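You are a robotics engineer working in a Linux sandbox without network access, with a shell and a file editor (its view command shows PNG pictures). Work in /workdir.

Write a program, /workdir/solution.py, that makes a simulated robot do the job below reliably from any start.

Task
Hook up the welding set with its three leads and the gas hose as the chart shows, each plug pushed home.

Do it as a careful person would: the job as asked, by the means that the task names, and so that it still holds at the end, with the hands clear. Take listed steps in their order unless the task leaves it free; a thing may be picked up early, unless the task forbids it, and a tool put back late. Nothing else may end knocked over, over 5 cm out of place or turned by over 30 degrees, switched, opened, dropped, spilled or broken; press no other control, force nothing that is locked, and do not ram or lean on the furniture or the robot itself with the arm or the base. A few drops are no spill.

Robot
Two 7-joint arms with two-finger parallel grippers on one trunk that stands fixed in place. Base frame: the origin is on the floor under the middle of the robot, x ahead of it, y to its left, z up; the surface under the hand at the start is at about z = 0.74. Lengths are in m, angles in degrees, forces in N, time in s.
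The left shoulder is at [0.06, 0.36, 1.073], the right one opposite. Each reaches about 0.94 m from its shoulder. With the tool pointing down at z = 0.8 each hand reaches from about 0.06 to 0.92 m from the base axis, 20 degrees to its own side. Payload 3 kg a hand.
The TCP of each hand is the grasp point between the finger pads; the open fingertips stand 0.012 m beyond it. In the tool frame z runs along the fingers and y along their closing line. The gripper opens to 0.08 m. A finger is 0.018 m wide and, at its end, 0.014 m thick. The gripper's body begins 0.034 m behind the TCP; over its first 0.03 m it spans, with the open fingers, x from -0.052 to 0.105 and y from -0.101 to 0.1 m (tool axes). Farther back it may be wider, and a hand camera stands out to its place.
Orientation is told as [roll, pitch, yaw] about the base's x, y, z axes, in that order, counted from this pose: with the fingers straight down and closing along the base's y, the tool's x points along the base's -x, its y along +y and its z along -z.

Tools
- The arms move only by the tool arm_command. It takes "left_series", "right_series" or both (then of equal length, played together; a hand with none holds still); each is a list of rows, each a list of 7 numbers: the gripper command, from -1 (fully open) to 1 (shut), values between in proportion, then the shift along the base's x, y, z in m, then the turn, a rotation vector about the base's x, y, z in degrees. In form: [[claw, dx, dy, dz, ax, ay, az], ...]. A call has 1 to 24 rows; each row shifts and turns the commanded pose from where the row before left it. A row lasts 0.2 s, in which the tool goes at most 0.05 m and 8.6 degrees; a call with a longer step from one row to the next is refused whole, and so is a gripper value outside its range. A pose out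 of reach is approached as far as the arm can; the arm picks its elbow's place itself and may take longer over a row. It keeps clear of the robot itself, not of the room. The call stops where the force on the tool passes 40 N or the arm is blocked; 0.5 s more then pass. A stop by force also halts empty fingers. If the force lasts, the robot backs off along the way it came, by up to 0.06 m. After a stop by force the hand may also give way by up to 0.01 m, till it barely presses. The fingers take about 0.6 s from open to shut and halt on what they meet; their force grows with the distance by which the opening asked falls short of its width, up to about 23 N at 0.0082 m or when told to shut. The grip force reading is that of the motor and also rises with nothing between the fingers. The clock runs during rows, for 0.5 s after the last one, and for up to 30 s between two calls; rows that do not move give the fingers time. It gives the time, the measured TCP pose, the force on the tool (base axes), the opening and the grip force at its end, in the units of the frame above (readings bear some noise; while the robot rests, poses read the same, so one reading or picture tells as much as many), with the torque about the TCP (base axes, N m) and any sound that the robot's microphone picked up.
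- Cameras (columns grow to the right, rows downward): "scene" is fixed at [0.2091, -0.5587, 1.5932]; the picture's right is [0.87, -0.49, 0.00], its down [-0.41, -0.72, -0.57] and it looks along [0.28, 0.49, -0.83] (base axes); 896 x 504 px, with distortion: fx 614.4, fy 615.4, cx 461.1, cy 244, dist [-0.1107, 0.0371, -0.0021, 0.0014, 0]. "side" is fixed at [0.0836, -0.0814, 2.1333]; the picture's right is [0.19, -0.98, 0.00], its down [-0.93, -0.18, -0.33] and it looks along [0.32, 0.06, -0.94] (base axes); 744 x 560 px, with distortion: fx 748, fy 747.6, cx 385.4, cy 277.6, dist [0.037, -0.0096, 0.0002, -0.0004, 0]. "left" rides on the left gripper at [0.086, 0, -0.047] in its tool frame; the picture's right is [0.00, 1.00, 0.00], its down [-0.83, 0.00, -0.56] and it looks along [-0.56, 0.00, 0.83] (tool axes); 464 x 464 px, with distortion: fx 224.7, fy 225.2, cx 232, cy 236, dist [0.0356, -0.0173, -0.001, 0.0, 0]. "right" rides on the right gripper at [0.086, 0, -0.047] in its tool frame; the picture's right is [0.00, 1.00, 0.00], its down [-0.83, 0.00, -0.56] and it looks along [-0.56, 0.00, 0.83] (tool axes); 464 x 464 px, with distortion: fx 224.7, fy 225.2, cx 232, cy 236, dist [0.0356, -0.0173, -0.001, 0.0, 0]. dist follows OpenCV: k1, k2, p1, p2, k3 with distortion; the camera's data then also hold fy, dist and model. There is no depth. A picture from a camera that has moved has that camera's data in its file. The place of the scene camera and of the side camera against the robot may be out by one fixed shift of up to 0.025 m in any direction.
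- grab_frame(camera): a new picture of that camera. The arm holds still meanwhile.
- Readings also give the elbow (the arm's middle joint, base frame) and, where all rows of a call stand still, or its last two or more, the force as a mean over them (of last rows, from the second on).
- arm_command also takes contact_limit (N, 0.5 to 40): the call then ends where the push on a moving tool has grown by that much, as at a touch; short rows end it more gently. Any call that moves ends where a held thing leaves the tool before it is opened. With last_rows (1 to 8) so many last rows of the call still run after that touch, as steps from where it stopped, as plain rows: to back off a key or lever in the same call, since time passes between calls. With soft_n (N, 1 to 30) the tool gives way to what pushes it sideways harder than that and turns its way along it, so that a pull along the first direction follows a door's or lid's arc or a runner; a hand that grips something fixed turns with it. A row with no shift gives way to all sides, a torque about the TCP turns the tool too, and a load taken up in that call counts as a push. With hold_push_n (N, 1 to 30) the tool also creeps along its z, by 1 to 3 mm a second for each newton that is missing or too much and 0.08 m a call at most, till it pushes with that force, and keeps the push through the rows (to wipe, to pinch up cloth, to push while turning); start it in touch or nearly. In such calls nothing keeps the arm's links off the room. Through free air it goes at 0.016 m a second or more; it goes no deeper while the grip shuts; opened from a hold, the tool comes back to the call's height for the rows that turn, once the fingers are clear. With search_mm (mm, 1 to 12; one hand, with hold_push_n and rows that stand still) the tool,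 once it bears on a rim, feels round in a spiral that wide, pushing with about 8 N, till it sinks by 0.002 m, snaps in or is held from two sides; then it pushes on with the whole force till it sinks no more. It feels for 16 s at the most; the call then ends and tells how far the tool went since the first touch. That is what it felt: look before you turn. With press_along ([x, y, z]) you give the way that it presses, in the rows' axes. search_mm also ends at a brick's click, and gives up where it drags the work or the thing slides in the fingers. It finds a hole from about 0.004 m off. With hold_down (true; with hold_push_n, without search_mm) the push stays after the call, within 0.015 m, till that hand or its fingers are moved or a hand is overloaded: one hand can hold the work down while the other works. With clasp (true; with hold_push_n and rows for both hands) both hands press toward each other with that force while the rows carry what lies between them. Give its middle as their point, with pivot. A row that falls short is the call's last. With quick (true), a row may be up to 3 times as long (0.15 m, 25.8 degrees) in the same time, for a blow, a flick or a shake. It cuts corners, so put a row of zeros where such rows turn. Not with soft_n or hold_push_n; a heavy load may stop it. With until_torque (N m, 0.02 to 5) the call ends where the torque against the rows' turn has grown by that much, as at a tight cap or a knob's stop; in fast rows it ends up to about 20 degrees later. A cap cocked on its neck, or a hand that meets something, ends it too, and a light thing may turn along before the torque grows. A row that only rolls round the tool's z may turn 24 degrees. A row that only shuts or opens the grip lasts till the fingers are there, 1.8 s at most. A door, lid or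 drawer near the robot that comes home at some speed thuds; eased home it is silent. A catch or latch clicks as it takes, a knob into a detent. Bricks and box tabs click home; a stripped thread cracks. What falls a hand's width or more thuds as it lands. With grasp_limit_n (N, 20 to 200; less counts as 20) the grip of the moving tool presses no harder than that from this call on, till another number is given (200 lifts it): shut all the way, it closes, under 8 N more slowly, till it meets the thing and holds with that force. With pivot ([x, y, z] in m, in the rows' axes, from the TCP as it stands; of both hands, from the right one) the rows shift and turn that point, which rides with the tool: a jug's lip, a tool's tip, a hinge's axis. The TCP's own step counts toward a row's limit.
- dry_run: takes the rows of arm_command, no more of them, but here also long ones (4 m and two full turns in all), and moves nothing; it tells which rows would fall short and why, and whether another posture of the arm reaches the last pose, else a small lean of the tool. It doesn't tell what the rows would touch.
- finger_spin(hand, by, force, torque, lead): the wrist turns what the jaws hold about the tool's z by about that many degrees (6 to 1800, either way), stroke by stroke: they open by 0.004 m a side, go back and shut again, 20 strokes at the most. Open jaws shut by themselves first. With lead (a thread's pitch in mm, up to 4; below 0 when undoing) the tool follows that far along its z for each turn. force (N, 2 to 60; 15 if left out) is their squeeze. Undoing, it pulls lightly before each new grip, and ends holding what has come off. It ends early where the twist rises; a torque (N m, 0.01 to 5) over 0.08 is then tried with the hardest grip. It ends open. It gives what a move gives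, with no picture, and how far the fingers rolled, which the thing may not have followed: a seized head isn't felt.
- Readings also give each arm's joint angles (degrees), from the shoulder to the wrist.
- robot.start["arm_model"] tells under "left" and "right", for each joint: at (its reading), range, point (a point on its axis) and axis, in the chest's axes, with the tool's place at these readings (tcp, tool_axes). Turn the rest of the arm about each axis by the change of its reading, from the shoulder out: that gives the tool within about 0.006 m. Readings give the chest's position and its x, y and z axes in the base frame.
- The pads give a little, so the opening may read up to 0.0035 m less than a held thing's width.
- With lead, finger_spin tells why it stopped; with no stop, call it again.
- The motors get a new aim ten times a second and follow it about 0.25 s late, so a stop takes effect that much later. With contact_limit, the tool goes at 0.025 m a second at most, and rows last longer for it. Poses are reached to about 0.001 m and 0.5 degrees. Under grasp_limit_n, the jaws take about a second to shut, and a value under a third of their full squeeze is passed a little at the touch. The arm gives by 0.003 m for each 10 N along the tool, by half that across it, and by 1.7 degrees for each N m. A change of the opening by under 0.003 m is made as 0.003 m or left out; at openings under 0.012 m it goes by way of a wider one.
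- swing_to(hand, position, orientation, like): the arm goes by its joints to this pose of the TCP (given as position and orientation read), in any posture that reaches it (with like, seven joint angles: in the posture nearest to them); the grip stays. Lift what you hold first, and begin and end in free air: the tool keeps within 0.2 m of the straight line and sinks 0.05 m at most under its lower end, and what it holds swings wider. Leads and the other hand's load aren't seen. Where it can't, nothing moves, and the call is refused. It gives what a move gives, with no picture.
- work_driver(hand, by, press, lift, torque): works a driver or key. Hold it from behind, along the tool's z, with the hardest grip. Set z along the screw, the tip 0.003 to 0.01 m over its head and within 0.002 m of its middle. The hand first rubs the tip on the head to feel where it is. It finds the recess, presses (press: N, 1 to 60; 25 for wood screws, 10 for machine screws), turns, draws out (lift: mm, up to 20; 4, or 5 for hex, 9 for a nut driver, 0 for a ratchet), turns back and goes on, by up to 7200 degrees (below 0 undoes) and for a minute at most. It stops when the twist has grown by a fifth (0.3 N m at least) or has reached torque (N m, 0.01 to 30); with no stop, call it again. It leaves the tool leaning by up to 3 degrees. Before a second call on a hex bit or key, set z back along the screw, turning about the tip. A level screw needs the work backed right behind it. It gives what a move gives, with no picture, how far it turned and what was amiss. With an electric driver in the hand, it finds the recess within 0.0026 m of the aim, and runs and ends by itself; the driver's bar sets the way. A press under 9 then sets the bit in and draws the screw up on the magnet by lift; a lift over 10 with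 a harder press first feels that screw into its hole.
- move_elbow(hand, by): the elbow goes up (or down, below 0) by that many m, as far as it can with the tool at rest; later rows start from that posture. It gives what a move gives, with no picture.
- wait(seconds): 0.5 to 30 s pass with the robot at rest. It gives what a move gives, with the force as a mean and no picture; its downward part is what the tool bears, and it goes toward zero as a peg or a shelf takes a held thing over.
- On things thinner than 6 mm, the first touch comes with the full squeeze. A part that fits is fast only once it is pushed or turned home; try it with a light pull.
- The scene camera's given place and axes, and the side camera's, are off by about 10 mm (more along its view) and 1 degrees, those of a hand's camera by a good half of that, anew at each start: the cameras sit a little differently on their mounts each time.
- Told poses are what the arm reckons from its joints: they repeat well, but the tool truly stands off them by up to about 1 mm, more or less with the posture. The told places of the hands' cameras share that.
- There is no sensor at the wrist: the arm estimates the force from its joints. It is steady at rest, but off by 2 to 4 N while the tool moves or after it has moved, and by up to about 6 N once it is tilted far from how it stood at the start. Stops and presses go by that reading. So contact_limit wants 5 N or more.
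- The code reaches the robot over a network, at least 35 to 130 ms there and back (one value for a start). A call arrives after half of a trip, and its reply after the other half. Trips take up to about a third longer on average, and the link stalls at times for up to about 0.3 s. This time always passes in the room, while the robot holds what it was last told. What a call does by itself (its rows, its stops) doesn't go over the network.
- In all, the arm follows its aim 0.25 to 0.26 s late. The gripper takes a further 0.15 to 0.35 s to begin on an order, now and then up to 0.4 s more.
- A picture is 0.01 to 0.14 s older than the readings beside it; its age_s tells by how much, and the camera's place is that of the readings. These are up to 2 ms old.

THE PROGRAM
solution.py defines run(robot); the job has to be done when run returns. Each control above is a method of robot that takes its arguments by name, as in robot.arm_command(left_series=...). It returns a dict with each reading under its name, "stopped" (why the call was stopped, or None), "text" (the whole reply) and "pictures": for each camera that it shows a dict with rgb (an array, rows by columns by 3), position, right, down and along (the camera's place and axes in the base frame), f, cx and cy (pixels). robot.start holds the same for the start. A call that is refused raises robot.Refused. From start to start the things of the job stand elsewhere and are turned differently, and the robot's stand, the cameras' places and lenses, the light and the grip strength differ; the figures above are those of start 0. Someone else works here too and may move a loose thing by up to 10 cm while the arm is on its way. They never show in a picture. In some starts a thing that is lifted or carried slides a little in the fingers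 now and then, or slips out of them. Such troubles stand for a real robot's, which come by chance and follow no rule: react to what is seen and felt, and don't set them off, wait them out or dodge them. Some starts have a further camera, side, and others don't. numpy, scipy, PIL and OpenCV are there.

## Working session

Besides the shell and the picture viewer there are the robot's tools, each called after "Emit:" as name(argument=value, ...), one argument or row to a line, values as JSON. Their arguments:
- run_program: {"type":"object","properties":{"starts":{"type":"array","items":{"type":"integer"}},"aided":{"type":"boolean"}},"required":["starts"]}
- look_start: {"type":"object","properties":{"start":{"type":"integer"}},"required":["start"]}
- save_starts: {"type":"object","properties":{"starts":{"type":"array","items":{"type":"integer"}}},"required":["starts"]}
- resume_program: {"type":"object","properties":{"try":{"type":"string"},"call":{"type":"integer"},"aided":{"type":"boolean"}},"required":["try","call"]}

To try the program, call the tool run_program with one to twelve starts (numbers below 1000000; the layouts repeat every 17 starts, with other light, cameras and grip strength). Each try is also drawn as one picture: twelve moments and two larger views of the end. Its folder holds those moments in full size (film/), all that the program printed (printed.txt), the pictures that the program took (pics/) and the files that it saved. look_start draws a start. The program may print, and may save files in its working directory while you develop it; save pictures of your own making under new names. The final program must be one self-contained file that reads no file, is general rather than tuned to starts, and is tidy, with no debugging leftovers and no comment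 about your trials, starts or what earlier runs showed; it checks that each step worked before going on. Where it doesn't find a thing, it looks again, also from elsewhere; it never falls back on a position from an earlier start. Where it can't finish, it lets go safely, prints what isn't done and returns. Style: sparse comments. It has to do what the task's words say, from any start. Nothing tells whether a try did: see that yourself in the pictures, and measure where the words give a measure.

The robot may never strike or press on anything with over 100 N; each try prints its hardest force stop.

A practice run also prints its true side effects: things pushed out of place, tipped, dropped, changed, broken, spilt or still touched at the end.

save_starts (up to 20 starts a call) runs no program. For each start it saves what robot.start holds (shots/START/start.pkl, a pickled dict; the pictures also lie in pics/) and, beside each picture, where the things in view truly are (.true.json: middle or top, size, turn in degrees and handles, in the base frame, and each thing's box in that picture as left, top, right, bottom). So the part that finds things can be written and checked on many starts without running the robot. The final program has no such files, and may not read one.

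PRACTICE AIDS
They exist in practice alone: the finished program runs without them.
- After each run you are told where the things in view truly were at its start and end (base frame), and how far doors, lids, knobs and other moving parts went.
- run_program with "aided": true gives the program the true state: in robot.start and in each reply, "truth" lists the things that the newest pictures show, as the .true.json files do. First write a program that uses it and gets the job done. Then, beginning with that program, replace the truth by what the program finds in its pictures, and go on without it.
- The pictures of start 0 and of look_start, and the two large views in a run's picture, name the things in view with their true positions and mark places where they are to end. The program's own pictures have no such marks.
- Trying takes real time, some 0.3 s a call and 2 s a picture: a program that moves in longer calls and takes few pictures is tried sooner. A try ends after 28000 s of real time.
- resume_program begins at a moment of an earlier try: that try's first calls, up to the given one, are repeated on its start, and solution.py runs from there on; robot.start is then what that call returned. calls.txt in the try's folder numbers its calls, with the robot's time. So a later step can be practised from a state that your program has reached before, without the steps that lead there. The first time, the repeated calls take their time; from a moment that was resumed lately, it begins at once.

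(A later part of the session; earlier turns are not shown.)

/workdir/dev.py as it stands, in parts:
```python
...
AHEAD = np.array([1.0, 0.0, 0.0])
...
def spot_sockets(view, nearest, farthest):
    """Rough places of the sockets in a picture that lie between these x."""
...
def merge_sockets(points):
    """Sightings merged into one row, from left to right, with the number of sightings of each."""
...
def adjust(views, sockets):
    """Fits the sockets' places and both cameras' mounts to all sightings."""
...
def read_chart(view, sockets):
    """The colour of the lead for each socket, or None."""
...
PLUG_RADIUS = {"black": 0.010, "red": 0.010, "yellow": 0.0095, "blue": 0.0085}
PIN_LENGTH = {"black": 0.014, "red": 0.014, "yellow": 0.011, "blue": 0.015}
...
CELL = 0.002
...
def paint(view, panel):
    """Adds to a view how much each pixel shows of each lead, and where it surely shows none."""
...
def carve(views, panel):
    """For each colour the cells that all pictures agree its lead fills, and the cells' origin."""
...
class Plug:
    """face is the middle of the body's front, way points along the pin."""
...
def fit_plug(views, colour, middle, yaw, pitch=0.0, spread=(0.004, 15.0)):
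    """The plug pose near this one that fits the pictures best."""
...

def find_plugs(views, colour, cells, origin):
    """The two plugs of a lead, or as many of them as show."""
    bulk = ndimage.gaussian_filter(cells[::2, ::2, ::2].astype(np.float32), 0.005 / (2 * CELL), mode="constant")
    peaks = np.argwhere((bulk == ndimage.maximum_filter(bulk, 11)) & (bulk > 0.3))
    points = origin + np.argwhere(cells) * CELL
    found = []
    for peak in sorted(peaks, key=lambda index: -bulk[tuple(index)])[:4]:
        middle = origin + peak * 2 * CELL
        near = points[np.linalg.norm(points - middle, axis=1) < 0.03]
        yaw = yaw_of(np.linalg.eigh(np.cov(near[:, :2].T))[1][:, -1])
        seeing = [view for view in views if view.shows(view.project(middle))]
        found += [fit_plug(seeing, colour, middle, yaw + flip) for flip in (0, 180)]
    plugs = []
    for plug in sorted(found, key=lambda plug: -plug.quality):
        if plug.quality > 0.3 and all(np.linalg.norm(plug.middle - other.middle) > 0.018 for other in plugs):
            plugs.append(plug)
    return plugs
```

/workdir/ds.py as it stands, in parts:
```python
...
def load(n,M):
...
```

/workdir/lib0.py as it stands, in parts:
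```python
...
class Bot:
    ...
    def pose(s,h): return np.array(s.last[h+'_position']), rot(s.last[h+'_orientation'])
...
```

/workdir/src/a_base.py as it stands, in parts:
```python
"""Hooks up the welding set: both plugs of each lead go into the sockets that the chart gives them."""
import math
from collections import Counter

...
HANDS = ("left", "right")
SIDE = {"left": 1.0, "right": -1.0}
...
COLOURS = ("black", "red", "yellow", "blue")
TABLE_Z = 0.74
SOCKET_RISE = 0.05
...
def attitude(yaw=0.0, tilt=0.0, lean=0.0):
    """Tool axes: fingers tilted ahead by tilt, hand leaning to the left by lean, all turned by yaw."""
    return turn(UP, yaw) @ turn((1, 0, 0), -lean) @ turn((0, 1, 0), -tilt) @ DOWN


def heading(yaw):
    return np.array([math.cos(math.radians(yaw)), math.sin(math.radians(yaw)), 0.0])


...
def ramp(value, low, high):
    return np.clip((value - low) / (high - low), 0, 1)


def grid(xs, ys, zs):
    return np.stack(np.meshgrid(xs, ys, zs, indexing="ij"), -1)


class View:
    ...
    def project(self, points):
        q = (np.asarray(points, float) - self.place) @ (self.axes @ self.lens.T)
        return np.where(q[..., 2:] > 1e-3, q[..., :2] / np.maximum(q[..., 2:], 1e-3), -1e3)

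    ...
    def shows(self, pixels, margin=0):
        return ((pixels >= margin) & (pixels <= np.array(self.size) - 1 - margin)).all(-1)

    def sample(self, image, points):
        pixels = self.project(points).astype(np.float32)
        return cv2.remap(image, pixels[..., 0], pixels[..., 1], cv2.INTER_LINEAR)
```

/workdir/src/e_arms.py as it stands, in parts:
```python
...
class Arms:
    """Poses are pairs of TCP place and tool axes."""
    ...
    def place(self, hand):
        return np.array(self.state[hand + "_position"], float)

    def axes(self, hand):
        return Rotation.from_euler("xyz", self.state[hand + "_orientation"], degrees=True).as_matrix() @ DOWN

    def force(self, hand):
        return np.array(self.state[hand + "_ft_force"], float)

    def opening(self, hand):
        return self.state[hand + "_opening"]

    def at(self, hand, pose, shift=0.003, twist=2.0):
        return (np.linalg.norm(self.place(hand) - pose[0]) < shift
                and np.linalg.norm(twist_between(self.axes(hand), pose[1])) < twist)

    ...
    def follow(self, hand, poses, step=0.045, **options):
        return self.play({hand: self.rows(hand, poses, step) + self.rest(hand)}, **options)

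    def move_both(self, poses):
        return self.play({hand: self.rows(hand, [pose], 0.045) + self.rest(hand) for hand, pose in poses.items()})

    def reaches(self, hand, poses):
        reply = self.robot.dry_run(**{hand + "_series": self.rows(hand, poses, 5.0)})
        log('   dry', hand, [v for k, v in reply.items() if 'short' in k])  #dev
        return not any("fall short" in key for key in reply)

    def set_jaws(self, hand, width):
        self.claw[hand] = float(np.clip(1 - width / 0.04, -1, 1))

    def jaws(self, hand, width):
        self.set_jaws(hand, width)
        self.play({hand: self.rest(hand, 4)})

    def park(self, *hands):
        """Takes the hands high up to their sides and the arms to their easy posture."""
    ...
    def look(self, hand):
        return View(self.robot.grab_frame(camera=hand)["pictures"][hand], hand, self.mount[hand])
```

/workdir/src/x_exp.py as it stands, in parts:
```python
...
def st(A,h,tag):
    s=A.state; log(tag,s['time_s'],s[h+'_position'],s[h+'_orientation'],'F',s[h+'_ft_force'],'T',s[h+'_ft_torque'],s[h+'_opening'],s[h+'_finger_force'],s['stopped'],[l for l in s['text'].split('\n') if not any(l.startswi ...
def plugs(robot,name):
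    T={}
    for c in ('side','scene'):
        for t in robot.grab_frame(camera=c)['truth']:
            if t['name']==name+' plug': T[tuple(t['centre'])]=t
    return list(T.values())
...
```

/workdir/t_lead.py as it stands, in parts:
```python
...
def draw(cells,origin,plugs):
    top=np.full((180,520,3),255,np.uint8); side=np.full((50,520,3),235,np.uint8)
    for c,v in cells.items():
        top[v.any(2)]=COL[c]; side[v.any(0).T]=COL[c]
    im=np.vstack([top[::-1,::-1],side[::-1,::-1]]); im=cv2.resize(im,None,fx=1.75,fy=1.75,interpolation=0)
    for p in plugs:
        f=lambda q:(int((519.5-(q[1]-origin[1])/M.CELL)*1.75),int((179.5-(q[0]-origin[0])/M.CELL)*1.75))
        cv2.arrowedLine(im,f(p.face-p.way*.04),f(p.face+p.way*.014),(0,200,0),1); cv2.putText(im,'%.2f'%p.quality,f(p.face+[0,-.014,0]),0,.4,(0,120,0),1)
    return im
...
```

```bash
cd /workdir && sed -i 's/np.full((50,520,3)/np.full((45,520,3)/' t_lead.py && python3 t_lead.py $(seq 0 16) | cut -c1-150 | tail -4
cat > src/f_plan.py <<'EOF'


# Planning

GRIP_BACK, GRIP_RISE = 0.035, 0.007
STANDOFF, CARRY_RISE = 0.008, 0.032
KNOB_TOPS = {1: 0.067, 3: 0.067, 4: 0.058, 6: 0.058}


class Panel:
    """The welding set's front: its sockets, their leads and the blocks that the hands keep out of."""

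    def __init__(self, sockets, wiring):
        self.sockets, self.wiring = sockets, wiring
        self.x, self.y, self.z = sockets.mean(0)
        self.blocks = [self.block(1, 6, 0.04, 0, -0.05, 0.14), self.block(0, 7, 0.05, 0, -0.05, 0.05)]
        self.blocks += [self.block(k, k, 0.014, 0.012, top - 0.026, top) for k, top in KNOB_TOPS.items()]
        self.blocks += [self.block(7, 7, 0.02, -0.015, 0, 0.12), self.block(7, 7, 0.2, 0.4, -0.05, 0.01) - (0, 0.355, 0)]

    def block(self, first, last, beside, proud, bottom, top):
        return np.array([[self.x - proud, self.sockets[last, 1] - beside, self.z + bottom],
                         [self.x + 0.3, self.sockets[first, 1] + beside, self.z + top]])

    def room(self, points):
        gaps = [np.maximum(low - points, points - high).max(-1).min() for low, high in self.blocks]
        return min(gaps)


HAND_SHAPE = np.concatenate([part.reshape(-1, 3) for part in (
    grid([-0.052], np.linspace(-0.0155, 0.0155, 3), [-0.0445, -0.06, -0.079]),
    grid([-0.04], np.linspace(-0.0155, 0.0155, 3), [-0.0445]),
    grid([-0.02, 0.02], np.linspace(-0.101, 0.101, 15), [-0.037]),
    grid([-0.03], np.linspace(-0.101, 0.101, 15), [-0.055, -0.075, -0.1]),
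    grid([-0.009], [-0.035, 0.035], [-0.02, 0.012]))])
CAMERA_CORNER, FINGER_CORNERS = np.array([0.095, 0, -0.046]), np.array([[0.009, 0, 0.0126], [-0.009, 0, 0.0126]])


def hand_room(panel, pose):
    place, axes = pose
    return min(panel.room(place + HAND_SHAPE @ axes.T), (place + axes @ CAMERA_CORNER)[2] - TABLE_Z - 0.008)


def backed_off(pose, distance):
    return pose[0] - distance * pose[1][:, 2], pose[1]


class Scene:
    """What a scan showed: the leads as points, the sockets with a plug in them and the loose plugs."""

    def __init__(self, views, panel):
        self.views = views
        cells, origin = carve(views, panel)
        self.points = {colour: origin + np.argwhere(cells[colour]) * CELL for colour in COLOURS}
        self.plugged, self.loose = {}, []
        for colour in COLOURS:
            for plug in find_plugs(views, colour, cells[colour], origin):
                offs = plug.face - panel.sockets
                socket = int(np.linalg.norm(offs, axis=1).argmin())
                if np.linalg.norm(offs[socket, 1:]) < 0.006 and offs[socket, 0] > -PIN_LENGTH[colour] and plug.way[0] > 0.9:
                    self.plugged[socket] = plug
                else:
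                    self.loose.append(plug)

    def around(self, plug):
        """Points of everything near a plug but the plug itself."""
        points = []
        for colour, lead in self.points.items():
            lead = lead[np.linalg.norm(lead - plug.middle, axis=1) < 0.17]
            if colour == plug.colour:
                along = (lead - plug.face) @ plug.way
                aside = np.linalg.norm((lead - plug.face - along[:, None] * plug.way) * (1, 1, 0.6), axis=1)
                lead = lead[(aside > 0.017) | (along > 0.025)]
            points.append(lead)
        return np.concatenate(points)


def crowding(points, pose, width):
    """How much lead lies in the way of the fingers, and a little of how much lies under the hand."""
    x, y, z = ((points - pose[0]) @ pose[1]).T
    fingers = (np.abs(x) < 0.013) & (np.abs(y) < width / 2 + 0.016) & (z < 0.016)
    body = (np.abs(x) < 0.028) & (np.abs(y) < 0.1) & (z < -0.037)
    camera = (x > 0.028) & (x < 0.105) & (np.abs(y) < 0.022) & (z < -0.046)
    return fingers.sum() / 60 + (body.sum() + camera.sum()) / 1500


class Grip:
    """A way to take a plug; tilt is the hand's once the plug is level, twist turns the plug as the jaws shut."""

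    def __init__(self, plug, tilt, twist, play):
        self.plug, self.tilt, self.twist, self.play = plug, tilt, twist, play
        self.width = 2 * PLUG_RADIUS[plug.colour] + play + 0.035 * abs(math.sin(math.radians(twist)))
        axes = attitude(plug.yaw + twist, tilt + plug.pitch)
        level = attitude(plug.yaw + twist, plug.pitch)
        way, up = -level[:, 0], -level[:, 2]
        axis_point = plug.face - GRIP_BACK * plug.way
        lowest = TABLE_Z + 0.0015 - (FINGER_CORNERS @ axes.T)[:, 2].min()
        place = axis_point + up * max(GRIP_RISE, (lowest - axis_point[2]) / up[2])
        self.pose = (place, axes)
        self.face_in_hand = (axis_point + GRIP_BACK * way - place) @ axes

    def holding(self, face):
        """The hand's pose that has the plug level, pointing ahead, with its face here."""
        axes = attitude(0, self.tilt)
        return face - axes @ self.face_in_hand, axes


class Job:
    def __init__(self, grip, socket, panel):
        self.grip, self.socket = grip, socket
        target = panel.sockets[socket]
        self.home = grip.holding(target)
        self.ready = grip.holding(target - AHEAD * (PIN_LENGTH[grip.plug.colour] + STANDOFF))
        place, axes = grip.pose
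        height = max(self.ready[0][2] + CARRY_RISE, place[2] + 0.02)
        clear_x = min(place[0], self.ready[0][0] - 0.012)
        self.hover = backed_off(grip.pose, 0.065)
        self.approach = [(self.hover[0] + (-0.02, 0, 0.1), axes), self.hover]
        self.carry = [(np.array([clear_x, place[1], place[2] + 0.015]), axes),
                      (np.array([clear_x, place[1], height]), axes),
                      (np.array([self.ready[0][0] - 0.012, target[1], height]), self.ready[1]), self.ready]

    def path(self):
        return self.approach + [self.grip.pose] + self.carry + [self.home]


def socket_for(plug, scene, panel):
    sockets = [k for k, colour in enumerate(panel.wiring) if colour == plug.colour and k not in scene.plugged]
    if len(sockets) < 2:
        return sockets[0] if sockets else None
    mates = [other.middle[1] for other in scene.loose if other.colour == plug.colour and other is not plug]
    return sockets[0] if plug.middle[1] > (mates[0] if mates else scene.points[plug.colour][:, 1].mean()) else sockets[1]


def order_cost(plug, socket, scene, panel):
    """Outer leads go before those they enclose; a lead's first plug is the one that moves away from its mate."""
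    spans = {colour: [k for k, other in enumerate(panel.wiring) if other == colour] for colour in COLOURS}
    left, right = spans[plug.colour]
    enclosed = any(a < left and right < b and not (a in scene.plugged and b in scene.plugged) for a, b in spans.values())
    begun = left in scene.plugged or right in scene.plugged
    outward = (panel.sockets[socket, 1] - plug.face[1]) * (1 if socket == left else -1)
    return 2.0 * enclosed + (-0.6 if begun else -2.0 * np.clip(outward, -0.15, 0.15)) - 0.1 * (right - left)


def plan_jobs(scene, panel):
    """All ways to plug something in, best first, each with its cost and how crowded its grip is."""
    jobs = []
    for plug in scene.loose:
        socket = socket_for(plug, scene, panel)
        if socket is None:
            continue
        points, order = scene.around(plug), order_cost(plug, socket, scene, panel)
        for tilt, twist in itertools.product((28, 23, 18, 12), (0, -10, 10, -20, 20)):
            options = []
            for play in (0.02, 0.008):
                job = Job(Grip(plug, tilt, twist, play), socket, panel)
                if hand_room(panel, job.grip.pose) > 0.002 and hand_room(panel, job.home) > 0.001:
                    job.crowding = crowding(points, job.grip.pose, job.grip.width)
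                    job.cost = order + job.crowding + 0.03 * (28 - tilt) + 0.002 * twist ** 2 + 15 * (0.02 - play)
                    options.append(job)
            jobs += sorted(options, key=lambda job: job.cost)[:1]
    return sorted(jobs, key=lambda job: job.cost)
EOF
cat > src/g_job.py <<'EOF'


# Looking

SURVEY_POSES = [(-0.15, 0.10, 0.11, -30, 5, 0), (-0.14, 0.0, 0.08, 0, 22, 0), (-0.16, -0.10, 0.11, 30, 5, 0),
                (-0.15, -0.06, 0.11, 0, 10, -30), (-0.15, 0.06, 0.11, 0, 10, 30), (-0.10, 0.0, 0.18, 0, -15, 0)]
SCAN_POSES = [(0.02, 0.19, -25), (-0.13, 0.10, -10), (0.0, 0.0, -25), (-0.13, -0.10, -10), (0.02, -0.19, -25)]


def survey(arms):
    """Finds the sockets, corrects the hand cameras' mounts by them and reads the chart."""
    views, spots = [], []
    for hand in HANDS:
        arms.follow(hand, [(np.array([0.42, 0.17 * SIDE[hand], 1.02]), attitude(tilt=5))])
        views.append(arms.look(hand))
        spots += spot_sockets(views[-1], 0.45, 0.85)
    sockets, _ = merge_sockets(spots)
    x, z = np.median(sockets[:, 0]), TABLE_Z + SOCKET_RISE
    arms.park("right")
    for hand, y in zip(HANDS, (sockets[0, 1] - 0.16, sockets[-1, 1] + 0.16)):
        side = SIDE[hand]
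        for dx, dy, dz, yaw, tilt, lean in SURVEY_POSES:
            arms.follow(hand, [(np.array([x + dx, y + side * dy, z + dz]), attitude(side * yaw, tilt, side * lean))])
            views.append(arms.look(hand))
            spots += spot_sockets(views[-1], x - 0.03, x + 0.03)
        arms.park(hand)
    sockets, counts = merge_sockets(spots)
    sockets, arms.mount, sightings, error = adjust(views, sockets[counts > 1])
    log('sockets', sockets, sightings, error)  #dev
    middle = sockets.mean(0)
    hand = "left" if middle[1] > 0 else "right"
    arms.follow(hand, [(middle + (-0.04, 0, 0.29), attitude(tilt=45))])
    wiring = read_chart(arms.look(hand), sockets)
    arms.park(hand)
    return Panel(sockets, wiring)


def scan(arms, panel):
    views = []
    for dx, dy, tilt in SCAN_POSES:
        arms.move_both({hand: (np.array([panel.x + dx, panel.y + dy + 0.23 * SIDE[hand], panel.z + 0.17]), attitude(tilt=tilt))
                        for hand in HANDS})
        views += [paint(arms.look(hand), panel) for hand in HANDS]
    arms.park(*HANDS)
    return Scene(views, panel)


# Handling

def holds_plug(arms, hand, plug):
    return abs(arms.opening(hand) - 2 * PLUG_RADIUS[plug.colour] + 0.0005) < 0.003


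def leave(arms, hand, width=0.036):
    """Lets go and draws the hand back and up."""
    arms.jaws(hand, width)
    place, axes = backed_off((arms.place(hand), arms.axes(hand)), 0.06)
    arms.follow(hand, [(place, axes)], 0.02)
    arms.follow(hand, [(place + (-0.01, 0, 0.1), axes)])


def take(arms, hand, job, scene, panel):
    """Checks the plug from close by and grips it; returns the job as corrected, or None."""
    grip = job.grip
    arms.set_jaws(hand, grip.width)
    if not arms.follow(hand, job.approach):
        return None
    close = paint(arms.look(hand), panel)
    seen = fit_plug([close], grip.plug.colour, grip.plug.middle, grip.plug.yaw, grip.plug.pitch, (0.001, 2.0))
    plug = settled(fit_plug(scene.views + [close] * 2, grip.plug.colour, grip.plug.middle, grip.plug.yaw, grip.plug.pitch, (0.002, 4.0)))
    log('  close', round(seen.quality, 2), plug_text(seen), '->', plug_text(plug))  #dev
    if seen.quality < 0.25:
        return None
    job = Job(Grip(plug, grip.tilt, grip.twist, grip.play), job.socket, panel)
    arms.follow(hand, [backed_off(job.grip.pose, 0.03)], 0.02, contact_limit=15)
    arms.follow(hand, [job.grip.pose], 0.005, contact_limit=10)
    if not arms.at(hand, job.grip.pose):
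        return None
    arms.jaws(hand, 0)
    return job if holds_plug(arms, hand, plug) else None


def push_in(arms, hand, job):
    snaps = arms.snaps
    home, axes = job.home
    for depth in np.arange(-PIN_LENGTH[job.grip.plug.colour] - 0.002, 0.0045, 0.002):  #dev
        if not arms.follow(hand, [(home + depth * AHEAD, axes)], 0.004) or arms.snaps > snaps:  #dev
            break  #dev
        if arms.force(hand)[0] < -30: break  #dev
    return arms.snaps > snaps


def do_job(arms, hand, job, scene, panel):
    job = take(arms, hand, job, scene, panel)
    done = False
    if job:
        arms.follow(hand, job.carry, 0.02)
        log('  ready', arms.at(hand, job.ready), 'home', job.home[0])  #dev
        if holds_plug(arms, hand, job.grip.plug) and arms.at(hand, job.ready):
            done = push_in(arms, hand, job)
    leave(arms, hand)
    arms.park(hand)
    return done


def choose(arms, jobs, panel):
    for job in jobs[:25]:
        middle = job.grip.plug.face[1] + panel.sockets[job.socket, 1]
        for hand in HANDS if middle > 0 else HANDS[::-1]:
            if arms.reaches(hand, job.path()):
                return hand, job
    return None, None


def run(robot):
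    arms = Arms(robot)
    arms.park(*HANDS)
    panel = survey(arms)
    for _ in range(12):
        scene = scan(arms, panel)
        log_scene(arms, scene, panel)  #dev
        jobs = plan_jobs(scene, panel)
        log_jobs(jobs)  #dev
        hand, job = choose(arms, jobs, panel)
        if not job:
            break
        log('JOB', hand, job_text(job))  #dev
        done = do_job(arms, hand, job, scene, panel)
        log('RESULT', job.socket, done)  #dev
    print("plugged", sorted(scene.plugged))
EOF
cat > src/z_dev.py <<'EOF'


import pickle, time, sys, os
np.set_printoptions(precision=4, suppress=True, linewidth=200)
DEV = {'calls': 0, 'scan': 0, 'log': None}
def log(*a):
    if DEV['log'] is None: DEV['log'] = open('log.txt', 'w') if 'run_offline' not in os.environ else sys.stdout
    print(*a, file=DEV['log'], flush=True)
def log_call(arms, name, a, r):
    hands = [h for h in HANDS if h + '_series' in a] or [a.get('hand')]
    extra = [l for l in r['text'].split('\n') if l.strip() and not l.startswith(('left', 'right', 'chest', 'time', 'stopped'))]
    h = hands[0] or 'left'
    if len(hands) == 1 and (r[h + '_position'][2] < 0.9 or r['stopped']) or r['stopped'] or extra:
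        log('     t%.1f' % r['time_s'], h[0], np.array(r[h + '_position']), r[h + '_orientation'], 'F', r[h + '_ft_force'], 'o', r[h + '_opening'], r[h + '_finger_force'], r['stopped'] or '', extra or '')
def plug_text(p): return '%s %s y%.0f p%.1f q%.2f' % (p.colour, p.face.round(4), p.yaw, p.pitch, p.quality)
def job_text(j):
    g = j.grip
    return '%s->%d cost %.2f crowd %.2f tilt %d twist %d w %.3f' % (plug_text(g.plug), j.socket, j.cost, j.crowding, g.tilt, g.twist, g.width)
def log_jobs(jobs):
    seen = []
    for j in jobs:
        if j.grip.plug not in seen: seen.append(j.grip.plug); log('   opt', job_text(j))
def picture(scene, panel):
    xs = np.arange(panel.x + 0.02, panel.x - 0.33, -0.00125); ys = np.arange(panel.y + 0.48, panel.y - 0.48, -0.00125)
    G = grid(xs, ys, [0.76])[:, :, 0]; best = np.full(G.shape[:2], -1.0); out = np.zeros(G.shape, np.uint8)
    for v in scene.views:
        p = v.project(G); d = G - v.place; w = -d[..., 2] / np.linalg.norm(d, axis=-1)
        w[~v.shows(p, 2) | (p[..., 1] > 295)] = -2
        m = w > best; out[m] = v.sample(v.rgb, G)[m]; best[m] = w[m]
    hull = np.full(G.shape, 255, np.uint8); side = np.full((75, G.shape[1], 3), 225, np.uint8)
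    px = lambda q: (np.clip((ys[0] - q[..., 1]) / 0.00125, 0, len(ys) - 2).astype(int), np.clip((xs[0] - q[..., 0]) / 0.00125, 0, len(xs) - 2).astype(int))
    COL = {'black': (60, 60, 60), 'red': (255, 0, 0), 'yellow': (220, 200, 0), 'blue': (0, 80, 255)}
    P = np.concatenate([np.c_[p, np.tile(COL[c], (len(p), 1))] for c, p in scene.points.items()]); P = P[np.argsort(P[:, 2])]
    c, r = px(P); zr = np.clip((0.833 - P[:, 2]) / 0.00125, 0, 73).astype(int); f = ramp(P[:, 2:3], 0.765, 0.785) * 0.55
    for i in (0, 1):
        for j in (0, 1): hull[r + i, c + j] = P[:, 3:] * (1 - f) + 255 * f; side[zr + i, c + j] = P[:, 3:]
    for p in scene.loose + list(scene.plugged.values()):
        t = lambda q: tuple(map(int, px(q)))
        cv2.arrowedLine(hull, t(p.face - p.way * .04), t(p.face + p.way * .014), (0, 200, 0), 1)
        cv2.putText(hull, '%.2f' % p.quality, t(p.face + [-.02, -.012, 0]), 0, .4, (0, 120, 0), 1)
    return out[:, :, ::-1].copy(), np.vstack([hull, side])[:, :, ::-1].copy()
def log_scene(arms, scene, panel):
    k = DEV['scan']; DEV['scan'] += 1
    log('SCAN', k, 't', arms.state['time_s'], 'plugged', {s: ((p.face - panel.sockets[s]) * 1000).round(1).tolist() for s, p in sorted(scene.plugged.items())})
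    for p in scene.loose: log('   loose', plug_text(p))
    a, b = picture(scene, panel); cv2.imwrite('scan%02d.jpg' % k, a); cv2.imwrite('hull%02d.png' % k, b)
    pickle.dump(dict(sockets=panel.sockets, wiring=panel.wiring, mount=arms.mount, places=[(v.hand, v.told_place) for v in scene.views], time=arms.state['time_s']), open('scan%02d.pkl' % k, 'wb'))
EOF
python3 - <<'EOF'
s=open('/workdir/src/c_leads.py').read()
s=s.replace('''def find_plugs(''','''def settled(plug):
    """A plug that seems to lie flat on the bench, put exactly there."""
    rest = TABLE_Z + PLUG_RADIUS[plug.colour]
    if abs(plug.middle[2] - rest) > 0.0025 or abs(plug.pitch) > 3.5:
        return plug
    return Plug(plug.colour, np.array([*plug.face[:2], rest]), heading(plug.yaw), plug.quality)


def find_plugs(''')
s=s.replace("plug.quality > 0.3 and","plug.quality > 0.55 and").replace("            plugs.append(plug)\n    return plugs","            plugs.append(settled(plug))\n    return plugs[:2]")
open('/workdir/src/c_leads.py','w').write(s)
s=open('/workdir/src/a_base.py').read()
s=s.replace("import math\n","import itertools\nimport math\n")
open('/workdir/src/a_base.py','w').write(s)
EOF
cat > build.sh <<'EOF'
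#!/bin/sh
cd /workdir
P="src/a_base.py src/b_sockets.py src/b2_chart.py src/c_leads.py src/e_arms.py src/f_plan.py src/g_job.py"
cat $P src/z_dev.py > dev.py
if [ "$1" = final ]; then cat $P | grep -v '#dev$' > solution.py; else cat dev.py $1 > solution.py; fi
python3 -m py_compile solution.py && wc -l solution.py
EOF
chmod +x build.sh; ./build.sh
cat > t_plan.py <<'EOF'
import os; os.environ['run_offline']='1'
import dev as M, numpy as np, ds, sys, time
W=('black', 'black', 'red', 'yellow', 'yellow', 'red', 'blue', 'blue')
for n in map(int,sys.argv[1:]):
    V,S,m,T=ds.load(n,M); P=M.Panel(S,W); t=time.time()
    sc=M.Scene([M.paint(v,P) for v in V if v.tag=='top'],P); t1=time.time()
    J=M.plan_jobs(sc,P); print(n,len(sc.loose),len(J),t1-t,time.time()-t1); M.log_jobs(J); M.picture(sc,P)
for tilt in (28,23,18,12):
    print(tilt,[round(M.hand_room(P,M.Job(M.Grip(sc.loose[0],tilt,0,.02),k,P).home),4) for k in range(8)])
EOF
python3 t_plan.py 14 16
```

```text
black [-0.4   0.37  0.14  0.42 -1.28  0.84] [0.88 0.91 1.61 1.18 2.81 0.06]
red [-0.65 -0.06  0.4   0.08 -0.74  0.91] [0.69 0.75 1.03 0.67 2.18 0.03]
yellow [ 0.21  0.1  -0.32 -0.19 -0.79  0.85] [0.72 0.59 0.79 0.69 1.42 0.04]
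blue [-0.9   0.37  0.81 -0.19  0.1   0.86] [0.79 0.9  1.25 0.65 1.67 0.03]
804 solution.py
14 8 87 1.6169729232788086 0.10808372497558594
   opt blue [ 0.4982 -0.1284  0.7485] y11 p0.0 q0.81->7 cost -0.35 crowd 0.00 tilt 28 twist 0 w 0.037
   opt blue [ 0.4775 -0.0266  0.7485] y11 p0.0 q0.83->6 cost 0.11 crowd 0.00 tilt 28 twist 0 w 0.037
   opt black [0.6041 0.3789 0.7483] y35 p3.1 q0.88->0 cost 0.50 crowd 0.39 tilt 23 twist 0 w 0.040
   opt black [0.6614 0.2862 0.7447] y35 p-5.3 q0.72->1 cost 0.62 crowd 0.03 tilt 28 twist -20 w 0.052
   opt yellow [0.6226 0.0413 0.7495] y-6 p0.0 q0.78->4 cost 3.16 crowd 1.18 tilt 28 twist 0 w 0.027
   opt red [0.6424 0.0805 0.75  ] y6 p0.0 q0.88->5 cost 3.66 crowd 4.08 tilt 28 twist 0 w 0.028
   opt yellow [0.6326 0.1445 0.7495] y-2 p0.0 q0.78->3 cost 9.58 crowd 6.80 tilt 28 twist 20 w 0.051
   opt red [0.6401 0.1646 0.75  ] y-4 p0.0 q0.83->2 cost 13.86 crowd 13.37 tilt 28 twist -20 w 0.052
16 8 96 1.608708143234253 0.11039280891418457
   opt red [ 0.6583 -0.0332  0.747 ] y-1 p-6.4 q0.89->5 cost -0.48 crowd 0.10 tilt 28 twist 0 w 0.040
   opt red [0.6599 0.0713 0.75  ] y-0 p0.0 q0.91->2 cost -0.30 crowd 0.00 tilt 28 twist 0 w 0.040
   opt blue [ 0.6452 -0.2856  0.7485] y-29 p0.0 q0.83->6 cost -0.15 crowd 0.05 tilt 28 twist 0 w 0.037
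   opt black [0.6436 0.1478 0.75  ] y2 p0.0 q0.81->1 cost -0.12 crowd 0.01 tilt 28 twist 0 w 0.040
   opt black [0.6383 0.2513 0.75  ] y1 p0.0 q0.70->0 cost -0.11 crowd 0.00 tilt 28 twist 0 w 0.040
   opt blue [ 0.5939 -0.3762  0.7485] y-29 p0.0 q0.82->7 cost -0.06 crowd 0.00 tilt 28 twist 0 w 0.037
   opt yellow [ 0.6321 -0.1131  0.7495] y2 p0.0 q0.85->3 cost 1.66 crowd 0.00 tilt 28 twist 0 w 0.039
   opt yellow [ 0.6354 -0.2203  0.7495] y3 p0.0 q0.78->4 cost 2.40 crowd 0.10 tilt 28 twist 0 w 0.027
28 [np.float64(0.0204), np.float64(0.0043), np.float64(0.01), np.float64(0.004), np.float64(0.0085), np.float64(0.01), np.float64(0.0086), np.float64(0.0198)]
23 [np.float64(0.0154), np.float64(0.0019), np.float64(0.0045), np.float64(0.0016), np.float64(0.0045), np.float64(0.0045), np.float64(0.0046), np.float64(0.0157)]
18 [np.float64(0.0113), np.float64(-0.0013), np.float64(-0.0007), np.float64(-0.0013), np.float64(-0.0007), np.float64(-0.0007), np.float64(-0.0006), np.float64(0.0108)]
12 [np.float64(0.0077), np.float64(-0.0069), np.float64(-0.0066), np.float64(-0.0069), np.float64(-0.0067), np.float64(-0.0066), np.float64(-0.0066), np.float64(0.0079)]
```

Emit:
run_program(
  starts=[0,6,10],
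  aided=true,
)

```text
start 0: the program ran to its end; ended at 539 s after 370 calls; force stops 0; side effects: none; picture: runs/014_start0/film.png
truly, at the start (base frame, m): black lead middle [0.421, 0.343, 0.746]; black plug middle [0.544, 0.336, 0.75], turned -119.0 degrees; black plug middle [0.494, 0.245, 0.75], turned -119.0 degrees; red lead middle [0.404, 0.129, 0.746]; red plug middle [0.525, 0.116, 0.75], turned -121.0 degrees; red plug middle [0.471, 0.027, 0.75], turned -121.0 degrees; yellow lead middle [0.399, -0.083, 0.745]; yellow plug middle [0.521, -0.078, 0.75], turned -113.0 degrees; yellow plug middle [0.48, -0.173, 0.75], turned -113.0 degrees; blue hose middle [0.296, -0.233, 0.745]; blue plug middle [0.419, -0.244, 0.748], turned -120.0 degrees; blue plug middle [0.367, -0.334, 0.748], turned -120.0 degrees; long rib middle [0.52, -0.524, 0.769], turned 0.0 degrees
truly, at the end (base frame, m): black lead middle [0.421, 0.343, 0.746]; black plug middle [0.544, 0.336, 0.75], turned -119.0 degrees; black plug middle [0.494, 0.245, 0.75], turned -119.0 degrees; red lead middle [0.465, -0.051, 0.781]; red plug middle [0.561, 0.069, 0.79], turned -88.0 degrees; red plug middle [0.561, -0.169, 0.79], turned -91.0 degrees; yellow lead middle [0.399, -0.083, 0.745]; yellow plug middle [0.521, -0.078, 0.75], turned -113.0 degrees; yellow plug middle [0.48, -0.173, 0.75], turned -113.0 degrees; blue hose middle [0.296, -0.233, 0.745]; blue plug middle [0.419, -0.244, 0.748], turned -120.0 degrees; blue plug middle [0.367, -0.334, 0.748], turned -120.0 degrees; job card middle [0.11, 0.67, 0.96], turned 0.0 degrees; long rib middle [0.52, -0.524, 0.769], turned 0.0 degrees; long apron middle [0.52, -0.558, 0.769], turned 0.0 degrees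; long rib middle [0.52, -0.592, 0.769], turned 0.0 degrees
plugged [2, 5]

start 6: the program ran to its end; ended at 676 s after 448 calls; force stops 0; side effects: none; picture: runs/014_start6/film.png
truly, at the start (base frame, m): black lead middle [0.498, 0.352, 0.746]; black plug middle [0.619, 0.369, 0.75], turned -107.0 degrees; black plug middle [0.589, 0.27, 0.75], turned -107.0 degrees; red lead middle [0.512, 0.129, 0.746]; red plug middle [0.611, 0.201, 0.75], turned -79.0 degrees; red plug middle [0.631, 0.099, 0.75], turned -79.0 degrees; yellow lead middle [0.46, -0.034, 0.745]; yellow plug middle [0.581, -0.029, 0.75], turned -113.0 degrees; yellow plug middle [0.54, -0.125, 0.75], turned -113.0 degrees; blue hose middle [0.432, -0.236, 0.745]; blue plug middle [0.553, -0.212, 0.748], turned -103.0 degrees; blue plug middle [0.529, -0.313, 0.748], turned -103.0 degrees
truly, at the end (base frame, m): black lead middle [0.545, 0.233, 0.76]; black plug middle [0.646, 0.31, 0.751], turned -79.0 degrees; black plug middle [0.66, 0.183, 0.789], turned -90.0 degrees; red lead middle [0.524, 0.072, 0.765]; red plug middle [0.66, 0.12, 0.79], turned -91.0 degrees; red plug middle [0.587, -0.047, 0.751], turned -122.0 degrees; yellow lead middle [0.461, -0.032, 0.745]; yellow plug middle [0.585, -0.02, 0.75], turned -110.0 degrees; yellow plug middle [0.54, -0.125, 0.75], turned -113.0 degrees; blue hose middle [0.432, -0.236, 0.745]; blue plug middle [0.553, -0.212, 0.748], turned -103.0 degrees; blue plug middle [0.529, -0.313, 0.748], turned -103.0 degrees; job card middle [0.21, 0.72, 0.96], turned 0.0 degrees; square tube leg middle [0.445, -0.715, 0.795], turned -90.0 degrees; long apron middle [0.62, -0.508, 0.769], turned 0.0 degrees; long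 rib middle [0.62, -0.474, 0.769], turned 0.0 degrees
plugged [1, 2]

start 10: the program ran to its end; ended at 522 s after 385 calls; force stops 0; side effects: none; picture: runs/014_start10/film.png
truly, at the start (base frame, m): black lead middle [0.38, 0.404, 0.746]; black plug middle [0.5, 0.43, 0.75], turned -103.0 degrees; black plug middle [0.476, 0.329, 0.75], turned -103.0 degrees; red lead middle [0.391, 0.221, 0.746]; red plug middle [0.512, 0.236, 0.75], turned -108.0 degrees; red plug middle [0.48, 0.137, 0.75], turned -108.0 degrees; yellow lead middle [0.394, 0.056, 0.745]; yellow plug middle [0.515, 0.061, 0.75], turned -114.0 degrees; yellow plug middle [0.474, -0.035, 0.75], turned -113.0 degrees; blue hose middle [0.327, -0.193, 0.745]; blue plug middle [0.42, -0.113, 0.748], turned -74.0 degrees; blue plug middle [0.449, -0.213, 0.748], turned -74.0 degrees
truly, at the end (base frame, m): black lead middle [0.429, 0.323, 0.761]; black plug middle [0.504, 0.428, 0.751], turned -64.0 degrees; black plug middle [0.56, 0.283, 0.79], turned -90.0 degrees; red lead middle [0.465, 0.098, 0.781]; red plug middle [0.561, 0.219, 0.79], turned -87.0 degrees; red plug middle [0.561, -0.02, 0.79], turned -90.0 degrees; yellow lead middle [0.394, 0.056, 0.745]; yellow plug middle [0.515, 0.061, 0.75], turned -114.0 degrees; yellow plug middle [0.474, -0.035, 0.75], turned -113.0 degrees; blue hose middle [0.327, -0.193, 0.745]; blue plug middle [0.42, -0.113, 0.748], turned -74.0 degrees; blue plug middle [0.449, -0.213, 0.748], turned -74.0 degrees; square tube leg middle [0.345, -0.615, 0.795], turned -90.0 degrees; long apron middle [0.52, -0.476, 0.769], turned 0.0 degrees; long rib middle [0.52, -0.442, 0.769], turned 0.0 degrees; square tube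 leg middle [0.345, -0.705, 0.795], turned -90.0 degrees
plugged [1, 2, 5]
```

```bash
cd /workdir; head -75 runs/014_start0/log.txt | cut -c1-190; grep -h "close\|JOB\|RESULT" runs/014_start{6,10}/log.txt | cut -c1-170 | head -30
```

```text
     t12.2 l [0.4203 0.1934 0.8996] [-0.3, -5.2, -30.2] F [-3.5, -1.3, 0.4] o 0.0799 0.1  
     t14.3 l [0.4298 0.0919 0.8707] [0.1, -22.0, 0.1] F [-2.0, 0.5, -1.9] o 0.0799 0.0  
     t16.4 l [ 0.409  -0.0074  0.8999] [-0.1, -4.6, 30.4] F [-1.3, 0.3, -1.0] o 0.0799 0.1  
     t21.5 l [0.4197 0.1527 0.8999] [-30.4, -8.7, 4.9] F [-2.9, -0.6, -0.7] o 0.0799 0.0  
     t29.1 r [ 0.42   -0.2964  0.8993] [-0.1, -4.6, 29.7] F [0.5, 0.1, -0.3] o 0.0799 0.2  
     t31.6 r [ 0.4296 -0.1969  0.8705] [-0.2, -22.0, 0.4] F [-1.5, -1.1, -1.3] o 0.0799 0.0  
     t38.7 r [ 0.4195 -0.2562  0.8999] [30.4, -8.8, -5.3] F [0.8, 1.4, -0.3] o 0.0799 0.0  
sockets [[ 0.5751  0.2535  0.7905]
 [ 0.5748  0.132   0.7904]
 [ 0.5748  0.0694  0.7903]
 [ 0.5745  0.0068  0.7904]
 [ 0.5744 -0.1064  0.7902]
 [ 0.5743 -0.1689  0.7901]
 [ 0.5744 -0.2314  0.7898]
 [ 0.5745 -0.3526  0.7897]] [ 5  9 10 12 12 10  8  6] 0.40594269157152285
SCAN 0 t 67.3 plugged {}
   loose black [0.5555 0.3292 0.75  ] y-28 p0.0 q0.85
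   loose black [0.5065 0.2378 0.75  ] y-28 p0.0 q0.81
   loose red [0.5364 0.1088 0.75  ] y-32 p0.0 q0.95
   loose red [0.4822 0.0207 0.75  ] y-32 p0.0 q0.93
   loose yellow [ 0.4949 -0.1786  0.7495] y-23 p0.0 q0.87
   loose yellow [ 0.5349 -0.0839  0.7495] y-24 p0.0 q0.86
   loose blue [ 0.379  -0.3385  0.7485] y-30 p0.0 q0.93
   loose blue [ 0.4308 -0.2489  0.7485] y-31 p0.0 q0.91
   opt red [0.4822 0.0207 0.75  ] y-32 p0.0 q0.93->5 cost -0.60 crowd 0.00 tilt 28 twist 0 w 0.040
   opt black [0.5065 0.2378 0.75  ] y-28 p0.0 q0.81->1 cost -0.31 crowd 0.00 tilt 28 twist 0 w 0.040
   opt red [0.5364 0.1088 0.75  ] y-32 p0.0 q0.95->2 cost -0.22 crowd 0.00 tilt 28 twist 0 w 0.040
   opt blue [ 0.4308 -0.2489  0.7485] y-31 p0.0 q0.91->6 cost -0.14 crowd 0.00 tilt 28 twist 0 w 0.037
   opt blue [ 0.379  -0.3385  0.7485] y-30 p0.0 q0.93->7 cost -0.13 crowd 0.00 tilt 28 twist 0 w 0.037
   opt black [0.5555 0.3292 0.75  ] y-28 p0.0 q0.85->0 cost 0.05 crowd 0.00 tilt 28 twist 0 w 0.040
   opt yellow [ 0.5349 -0.0839  0.7495] y-24 p0.0 q0.86->3 cost 1.72 crowd 0.00 tilt 28 twist 0 w 0.039
   opt yellow [ 0.4949 -0.1786  0.7495] y-23 p0.0 q0.87->4 cost 2.04 crowd 0.00 tilt 28 twist 0 w 0.039
   dry right []
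JOB right red [0.4822 0.0207 0.75  ] y-32 p0.0 q0.93->5 cost -0.60 crowd 0.00 tilt 28 twist 0 w 0.040
     t73.8 r [0.4258 0.0543 0.8138] [0.1, -28.0, -32.2] F [-2.5, -0.4, -3.4] o 0.04 0.0  
  close 0.74 red [0.4803 0.0234 0.7528] y-30 p10.7 q0.74 -> red [0.4825 0.021  0.7514] y-31 p3.5 q0.90
     t76.3 r [0.4397 0.0477 0.7835] [0.0, -31.6, -31.6] F [-1.7, 0.2, -1.2] o 0.04 0.0  
     t78.6 r [0.4522 0.0389 0.7565] [0.0, -31.6, -31.2] F [-3.6, -1.0, 0.0] o 0.04 0.0  
     t80.5 r [0.4522 0.039  0.7565] [0.0, -31.6, -31.2] F [-3.5, -1.0, 0.1] o 0.0196 23.0  
     t84.7 r [ 0.5174 -0.1681  0.7972] [0.1, -27.9, -0.4] F [-1.0, -1.5, -2.0] o 0.0196 22.9  
  ready True home [ 0.5393 -0.1689  0.7978]
     t86.0 r [ 0.5235 -0.169   0.7982] [0.1, -28.0, 0.1] F [-2.2, -0.9, -3.8] o 0.0196 22.8  
     t87.0 r [ 0.5248 -0.1684  0.7982] [0.1, -28.0, 0.1] F [-2.1, 0.2, -3.1] o 0.0196 22.9  
     t88.1 r [ 0.5259 -0.168   0.7979] [-0.7, -28.1, 0.7] F [-5.5, 1.2, -2.9] o 0.0196 22.7  
     t89.4 r [ 0.5302 -0.1692  0.7979] [0.1, -28.2, -0.4] F [-3.2, 2.0, -2.0] o 0.0196 22.5  
     t90.4 r [ 0.5313 -0.1691  0.798 ] [0.0, -28.0, -0.1] F [-4.8, 1.5, -1.1] o 0.0196 22.6  
     t91.5 r [ 0.5325 -0.1691  0.7979] [0.0, -28.0, -0.2] F [-4.6, 1.1, -0.7] o 0.0196 23.0  
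     t92.5 r [ 0.5342 -0.1696  0.7976] [0.0, -27.7, 0.3] F [-7.0, 1.1, -2.1] o 0.0196 23.8  
     t93.5 r [ 0.5354 -0.1691  0.7973] [-0.2, -27.8, -0.1] F [-13.1, -1.6, -0.4] o 0.0196 22.9  
     t94.6 r [ 0.5394 -0.1694  0.7971] [-0.1, -27.7, 0.2] F [-15.2, -2.3, -2.6] o 0.0196 22.8  ['heard: snap']
     t97.1 r [ 0.5394 -0.1694  0.7971] [-0.1, -27.7, 0.2] F [-1.1, -0.1, -2.3] o 0.0355 0.1  
     t98.8 r [ 0.5149 -0.1683  0.8504] [0.4, -27.9, 0.0] F [-0.9, -1.9, 0.4] o 0.0355 0.0  
RESULT 5 True
SCAN 1 t 118.7 plugged {5: [1.2, 0.2, -0.1]}
   loose black [0.5554 0.3291 0.75  ] y-28 p0.0 q0.86
   loose black [0.5067 0.2377 0.75  ] y-28 p0.0 q0.79
   loose red [0.4948 0.0011 0.75  ] y35 p0.0 q0.94
   loose yellow [ 0.5353 -0.0837  0.7495] y-23 p0.0 q0.86
   loose yellow [ 0.4945 -0.1786  0.7495] y-23 p0.0 q0.85
   loose blue [ 0.3791 -0.3385  0.7485] y-30 p0.0 q0.93
   loose blue [ 0.4309 -0.2488  0.7485] y-30 p0.0 q0.92
   opt red [0.4948 0.0011 0.75  ] y35 p0.0 q0.94->2 cost -0.90 crowd 0.00 tilt 28 twist 0 w 0.040
   opt black [0.5067 0.2377 0.75  ] y-28 p0.0 q0.79->1 cost -0.31 crowd 0.00 tilt 28 twist 0 w 0.040
   opt blue [ 0.4309 -0.2488  0.7485] y-30 p0.0 q0.92->6 cost -0.13 crowd 0.00 tilt 28 twist 0 w 0.037
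   opt blue [ 0.3791 -0.3385  0.7485] y-30 p0.0 q0.93->7 cost -0.13 crowd 0.00 tilt 28 twist 0 w 0.037
   opt black [0.5554 0.3291 0.75  ] y-28 p0.0 q0.86->0 cost 0.05 crowd 0.00 tilt 28 twist 0 w 0.040
   opt yellow [ 0.5353 -0.0837  0.7495] y-23 p0.0 q0.86->3 cost 1.72 crowd 0.00 tilt 28 twist 0 w 0.039
   opt yellow [ 0.4945 -0.1786  0.7495] y-23 p0.0 q0.85->4 cost 7.72 crowd 5.33 tilt 23 twist 10 w 0.045
   dry left []
JOB left red [0.4948 0.0011 0.75  ] y35 p0.0 q0.94->2 cost -0.90 crowd 0.00 tilt 28 twist 0 w 0.040
     t125.8 l [ 0.4421 -0.0365  0.815 ] [0.2, -28.0, 35.6] F [-0.4, -0.4, -0.4] o 0.04 0.1  
  close 0.73 red [ 0.4921 -0.0008  0.7527] y36 p9.2 q0.73 -> red [0.4948 0.0011 0.75  ] y35 p0.0 q0.94
     t128.3 l [ 0.4546 -0.0273  0.7832] [0.2, -28.0, 35.1] F [-0.2, 1.3, -0.5] o 0.04 0.0  
     t130.4 l [ 0.4658 -0.0187  0.7569] [-0.1, -28.0, 34.9] F [-2.3, -2.3, -1.9] o 0.04 0.1  
     t132.4 l [ 0.4658 -0.0188  0.7571] [-0.1, -28.0, 35.0] F [-2.2, -2.1, -1.7] o 0.0207 23.4  
JOB right red [0.643  0.1009 0.75  ] y11 p0.0 q0.94->5 cost -0.60 crowd 0.00 tilt 28 twist 0 w 0.040
  close 0.69 red [0.6374 0.0989 0.7558] y12 p5.8 q0.69 -> red [0.6431 0.1006 0.7524] y11 p3.9 q0.87
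RESULT 5 False
JOB left red [0.5827 0.0656 0.75  ] y38 p0.0 q0.93->2 cost -0.40 crowd 0.01 tilt 28 twist 0 w 0.040
  close 0.72 red [0.5795 0.0648 0.7521] y41 p7.9 q0.72 -> red [0.5825 0.0659 0.75  ] y39 p0.0 q0.90
RESULT 2 False
JOB left red [0.6596 0.0784 0.75  ] y-14 p0.0 q0.93->2 cost -0.38 crowd 0.00 tilt 28 twist 0 w 0.040
  close 0.63 red [0.655  0.0806 0.7551] y-13 p14.8 q0.63 -> red [0.6594 0.0785 0.7526] y-14 p4.8 q0.90
RESULT 2 False
JOB left red [0.6576 0.1001 0.75  ] y-8 p0.0 q0.94->2 cost -0.34 crowd 0.00 tilt 28 twist 0 w 0.040
  close 0.64 red [0.6487 0.1025 0.756 ] y-7 p10.6 q0.64 -> red [0.6575 0.1    0.7526] y-8 p4.9 q0.89
RESULT 2 False
JOB left red [0.6566 0.0962 0.75  ] y-11 p0.0 q0.93->2 cost -0.35 crowd 0.00 tilt 28 twist 0 w 0.040
  close 0.65 red [0.6533 0.0982 0.7545] y-9 p14.4 q0.65 -> red [0.6564 0.0962 0.75  ] y-12 p0.0 q0.88
RESULT 2 True
JOB left black [0.6007 0.2666 0.75  ] y-17 p0.0 q0.78->1 cost -0.27 crowd 0.00 tilt 28 twist 0 w 0.040
  close 0.69 black [0.5947 0.2692 0.7537] y-16 p11.1 q0.69 -> black [0.6007 0.2668 0.75  ] y-17 p0.0 q0.78
RESULT 1 True
JOB left black [0.6151 0.3448 0.75  ] y28 p0.0 q0.86->0 cost -0.68 crowd 0.02 tilt 28 twist 0 w 0.040
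  close 0.71 black [0.6087 0.342  0.753 ] y29 p8.4 q0.71 -> black [0.615 0.345 0.75 ] y28 p0.0 q0.87
RESULT 0 False
JOB left black [0.6587 0.3024 0.7562] y8 p5.8 q0.58->0 cost -0.55 crowd 0.00 tilt 23 twist 0 w 0.040
  close 0.54 black [0.6389 0.3024 0.7612] y13 p21.0 q0.54 -> black [0.6585 0.3028 0.7565] y8 p8.4 q0.56
RESULT 0 False
JOB left black [0.6584 0.3079 0.7541] y7 p3.2 q0.60->0 cost -0.55 crowd 0.00 tilt 23 twist 0 w 0.040
  close 0.44 black [0.6384 0.3064 0.7591] y10 p12.0 q0.44 -> black [0.6582 0.3081 0.754 ] y7 p4.1 q0.58
RESULT 0 False
JOB left black [0.6594 0.312  0.7558] y10 p6.7 q0.60->0 cost -0.55 crowd 0.00 tilt 23 twist 0 w 0.040
  close 0.5 black [0.6504 0.3136 0.7551] y17 p10.1 q0.50 -> black [0.6592 0.3117 0.7557] y8 p5.9 q0.57
RESULT 0 False
```

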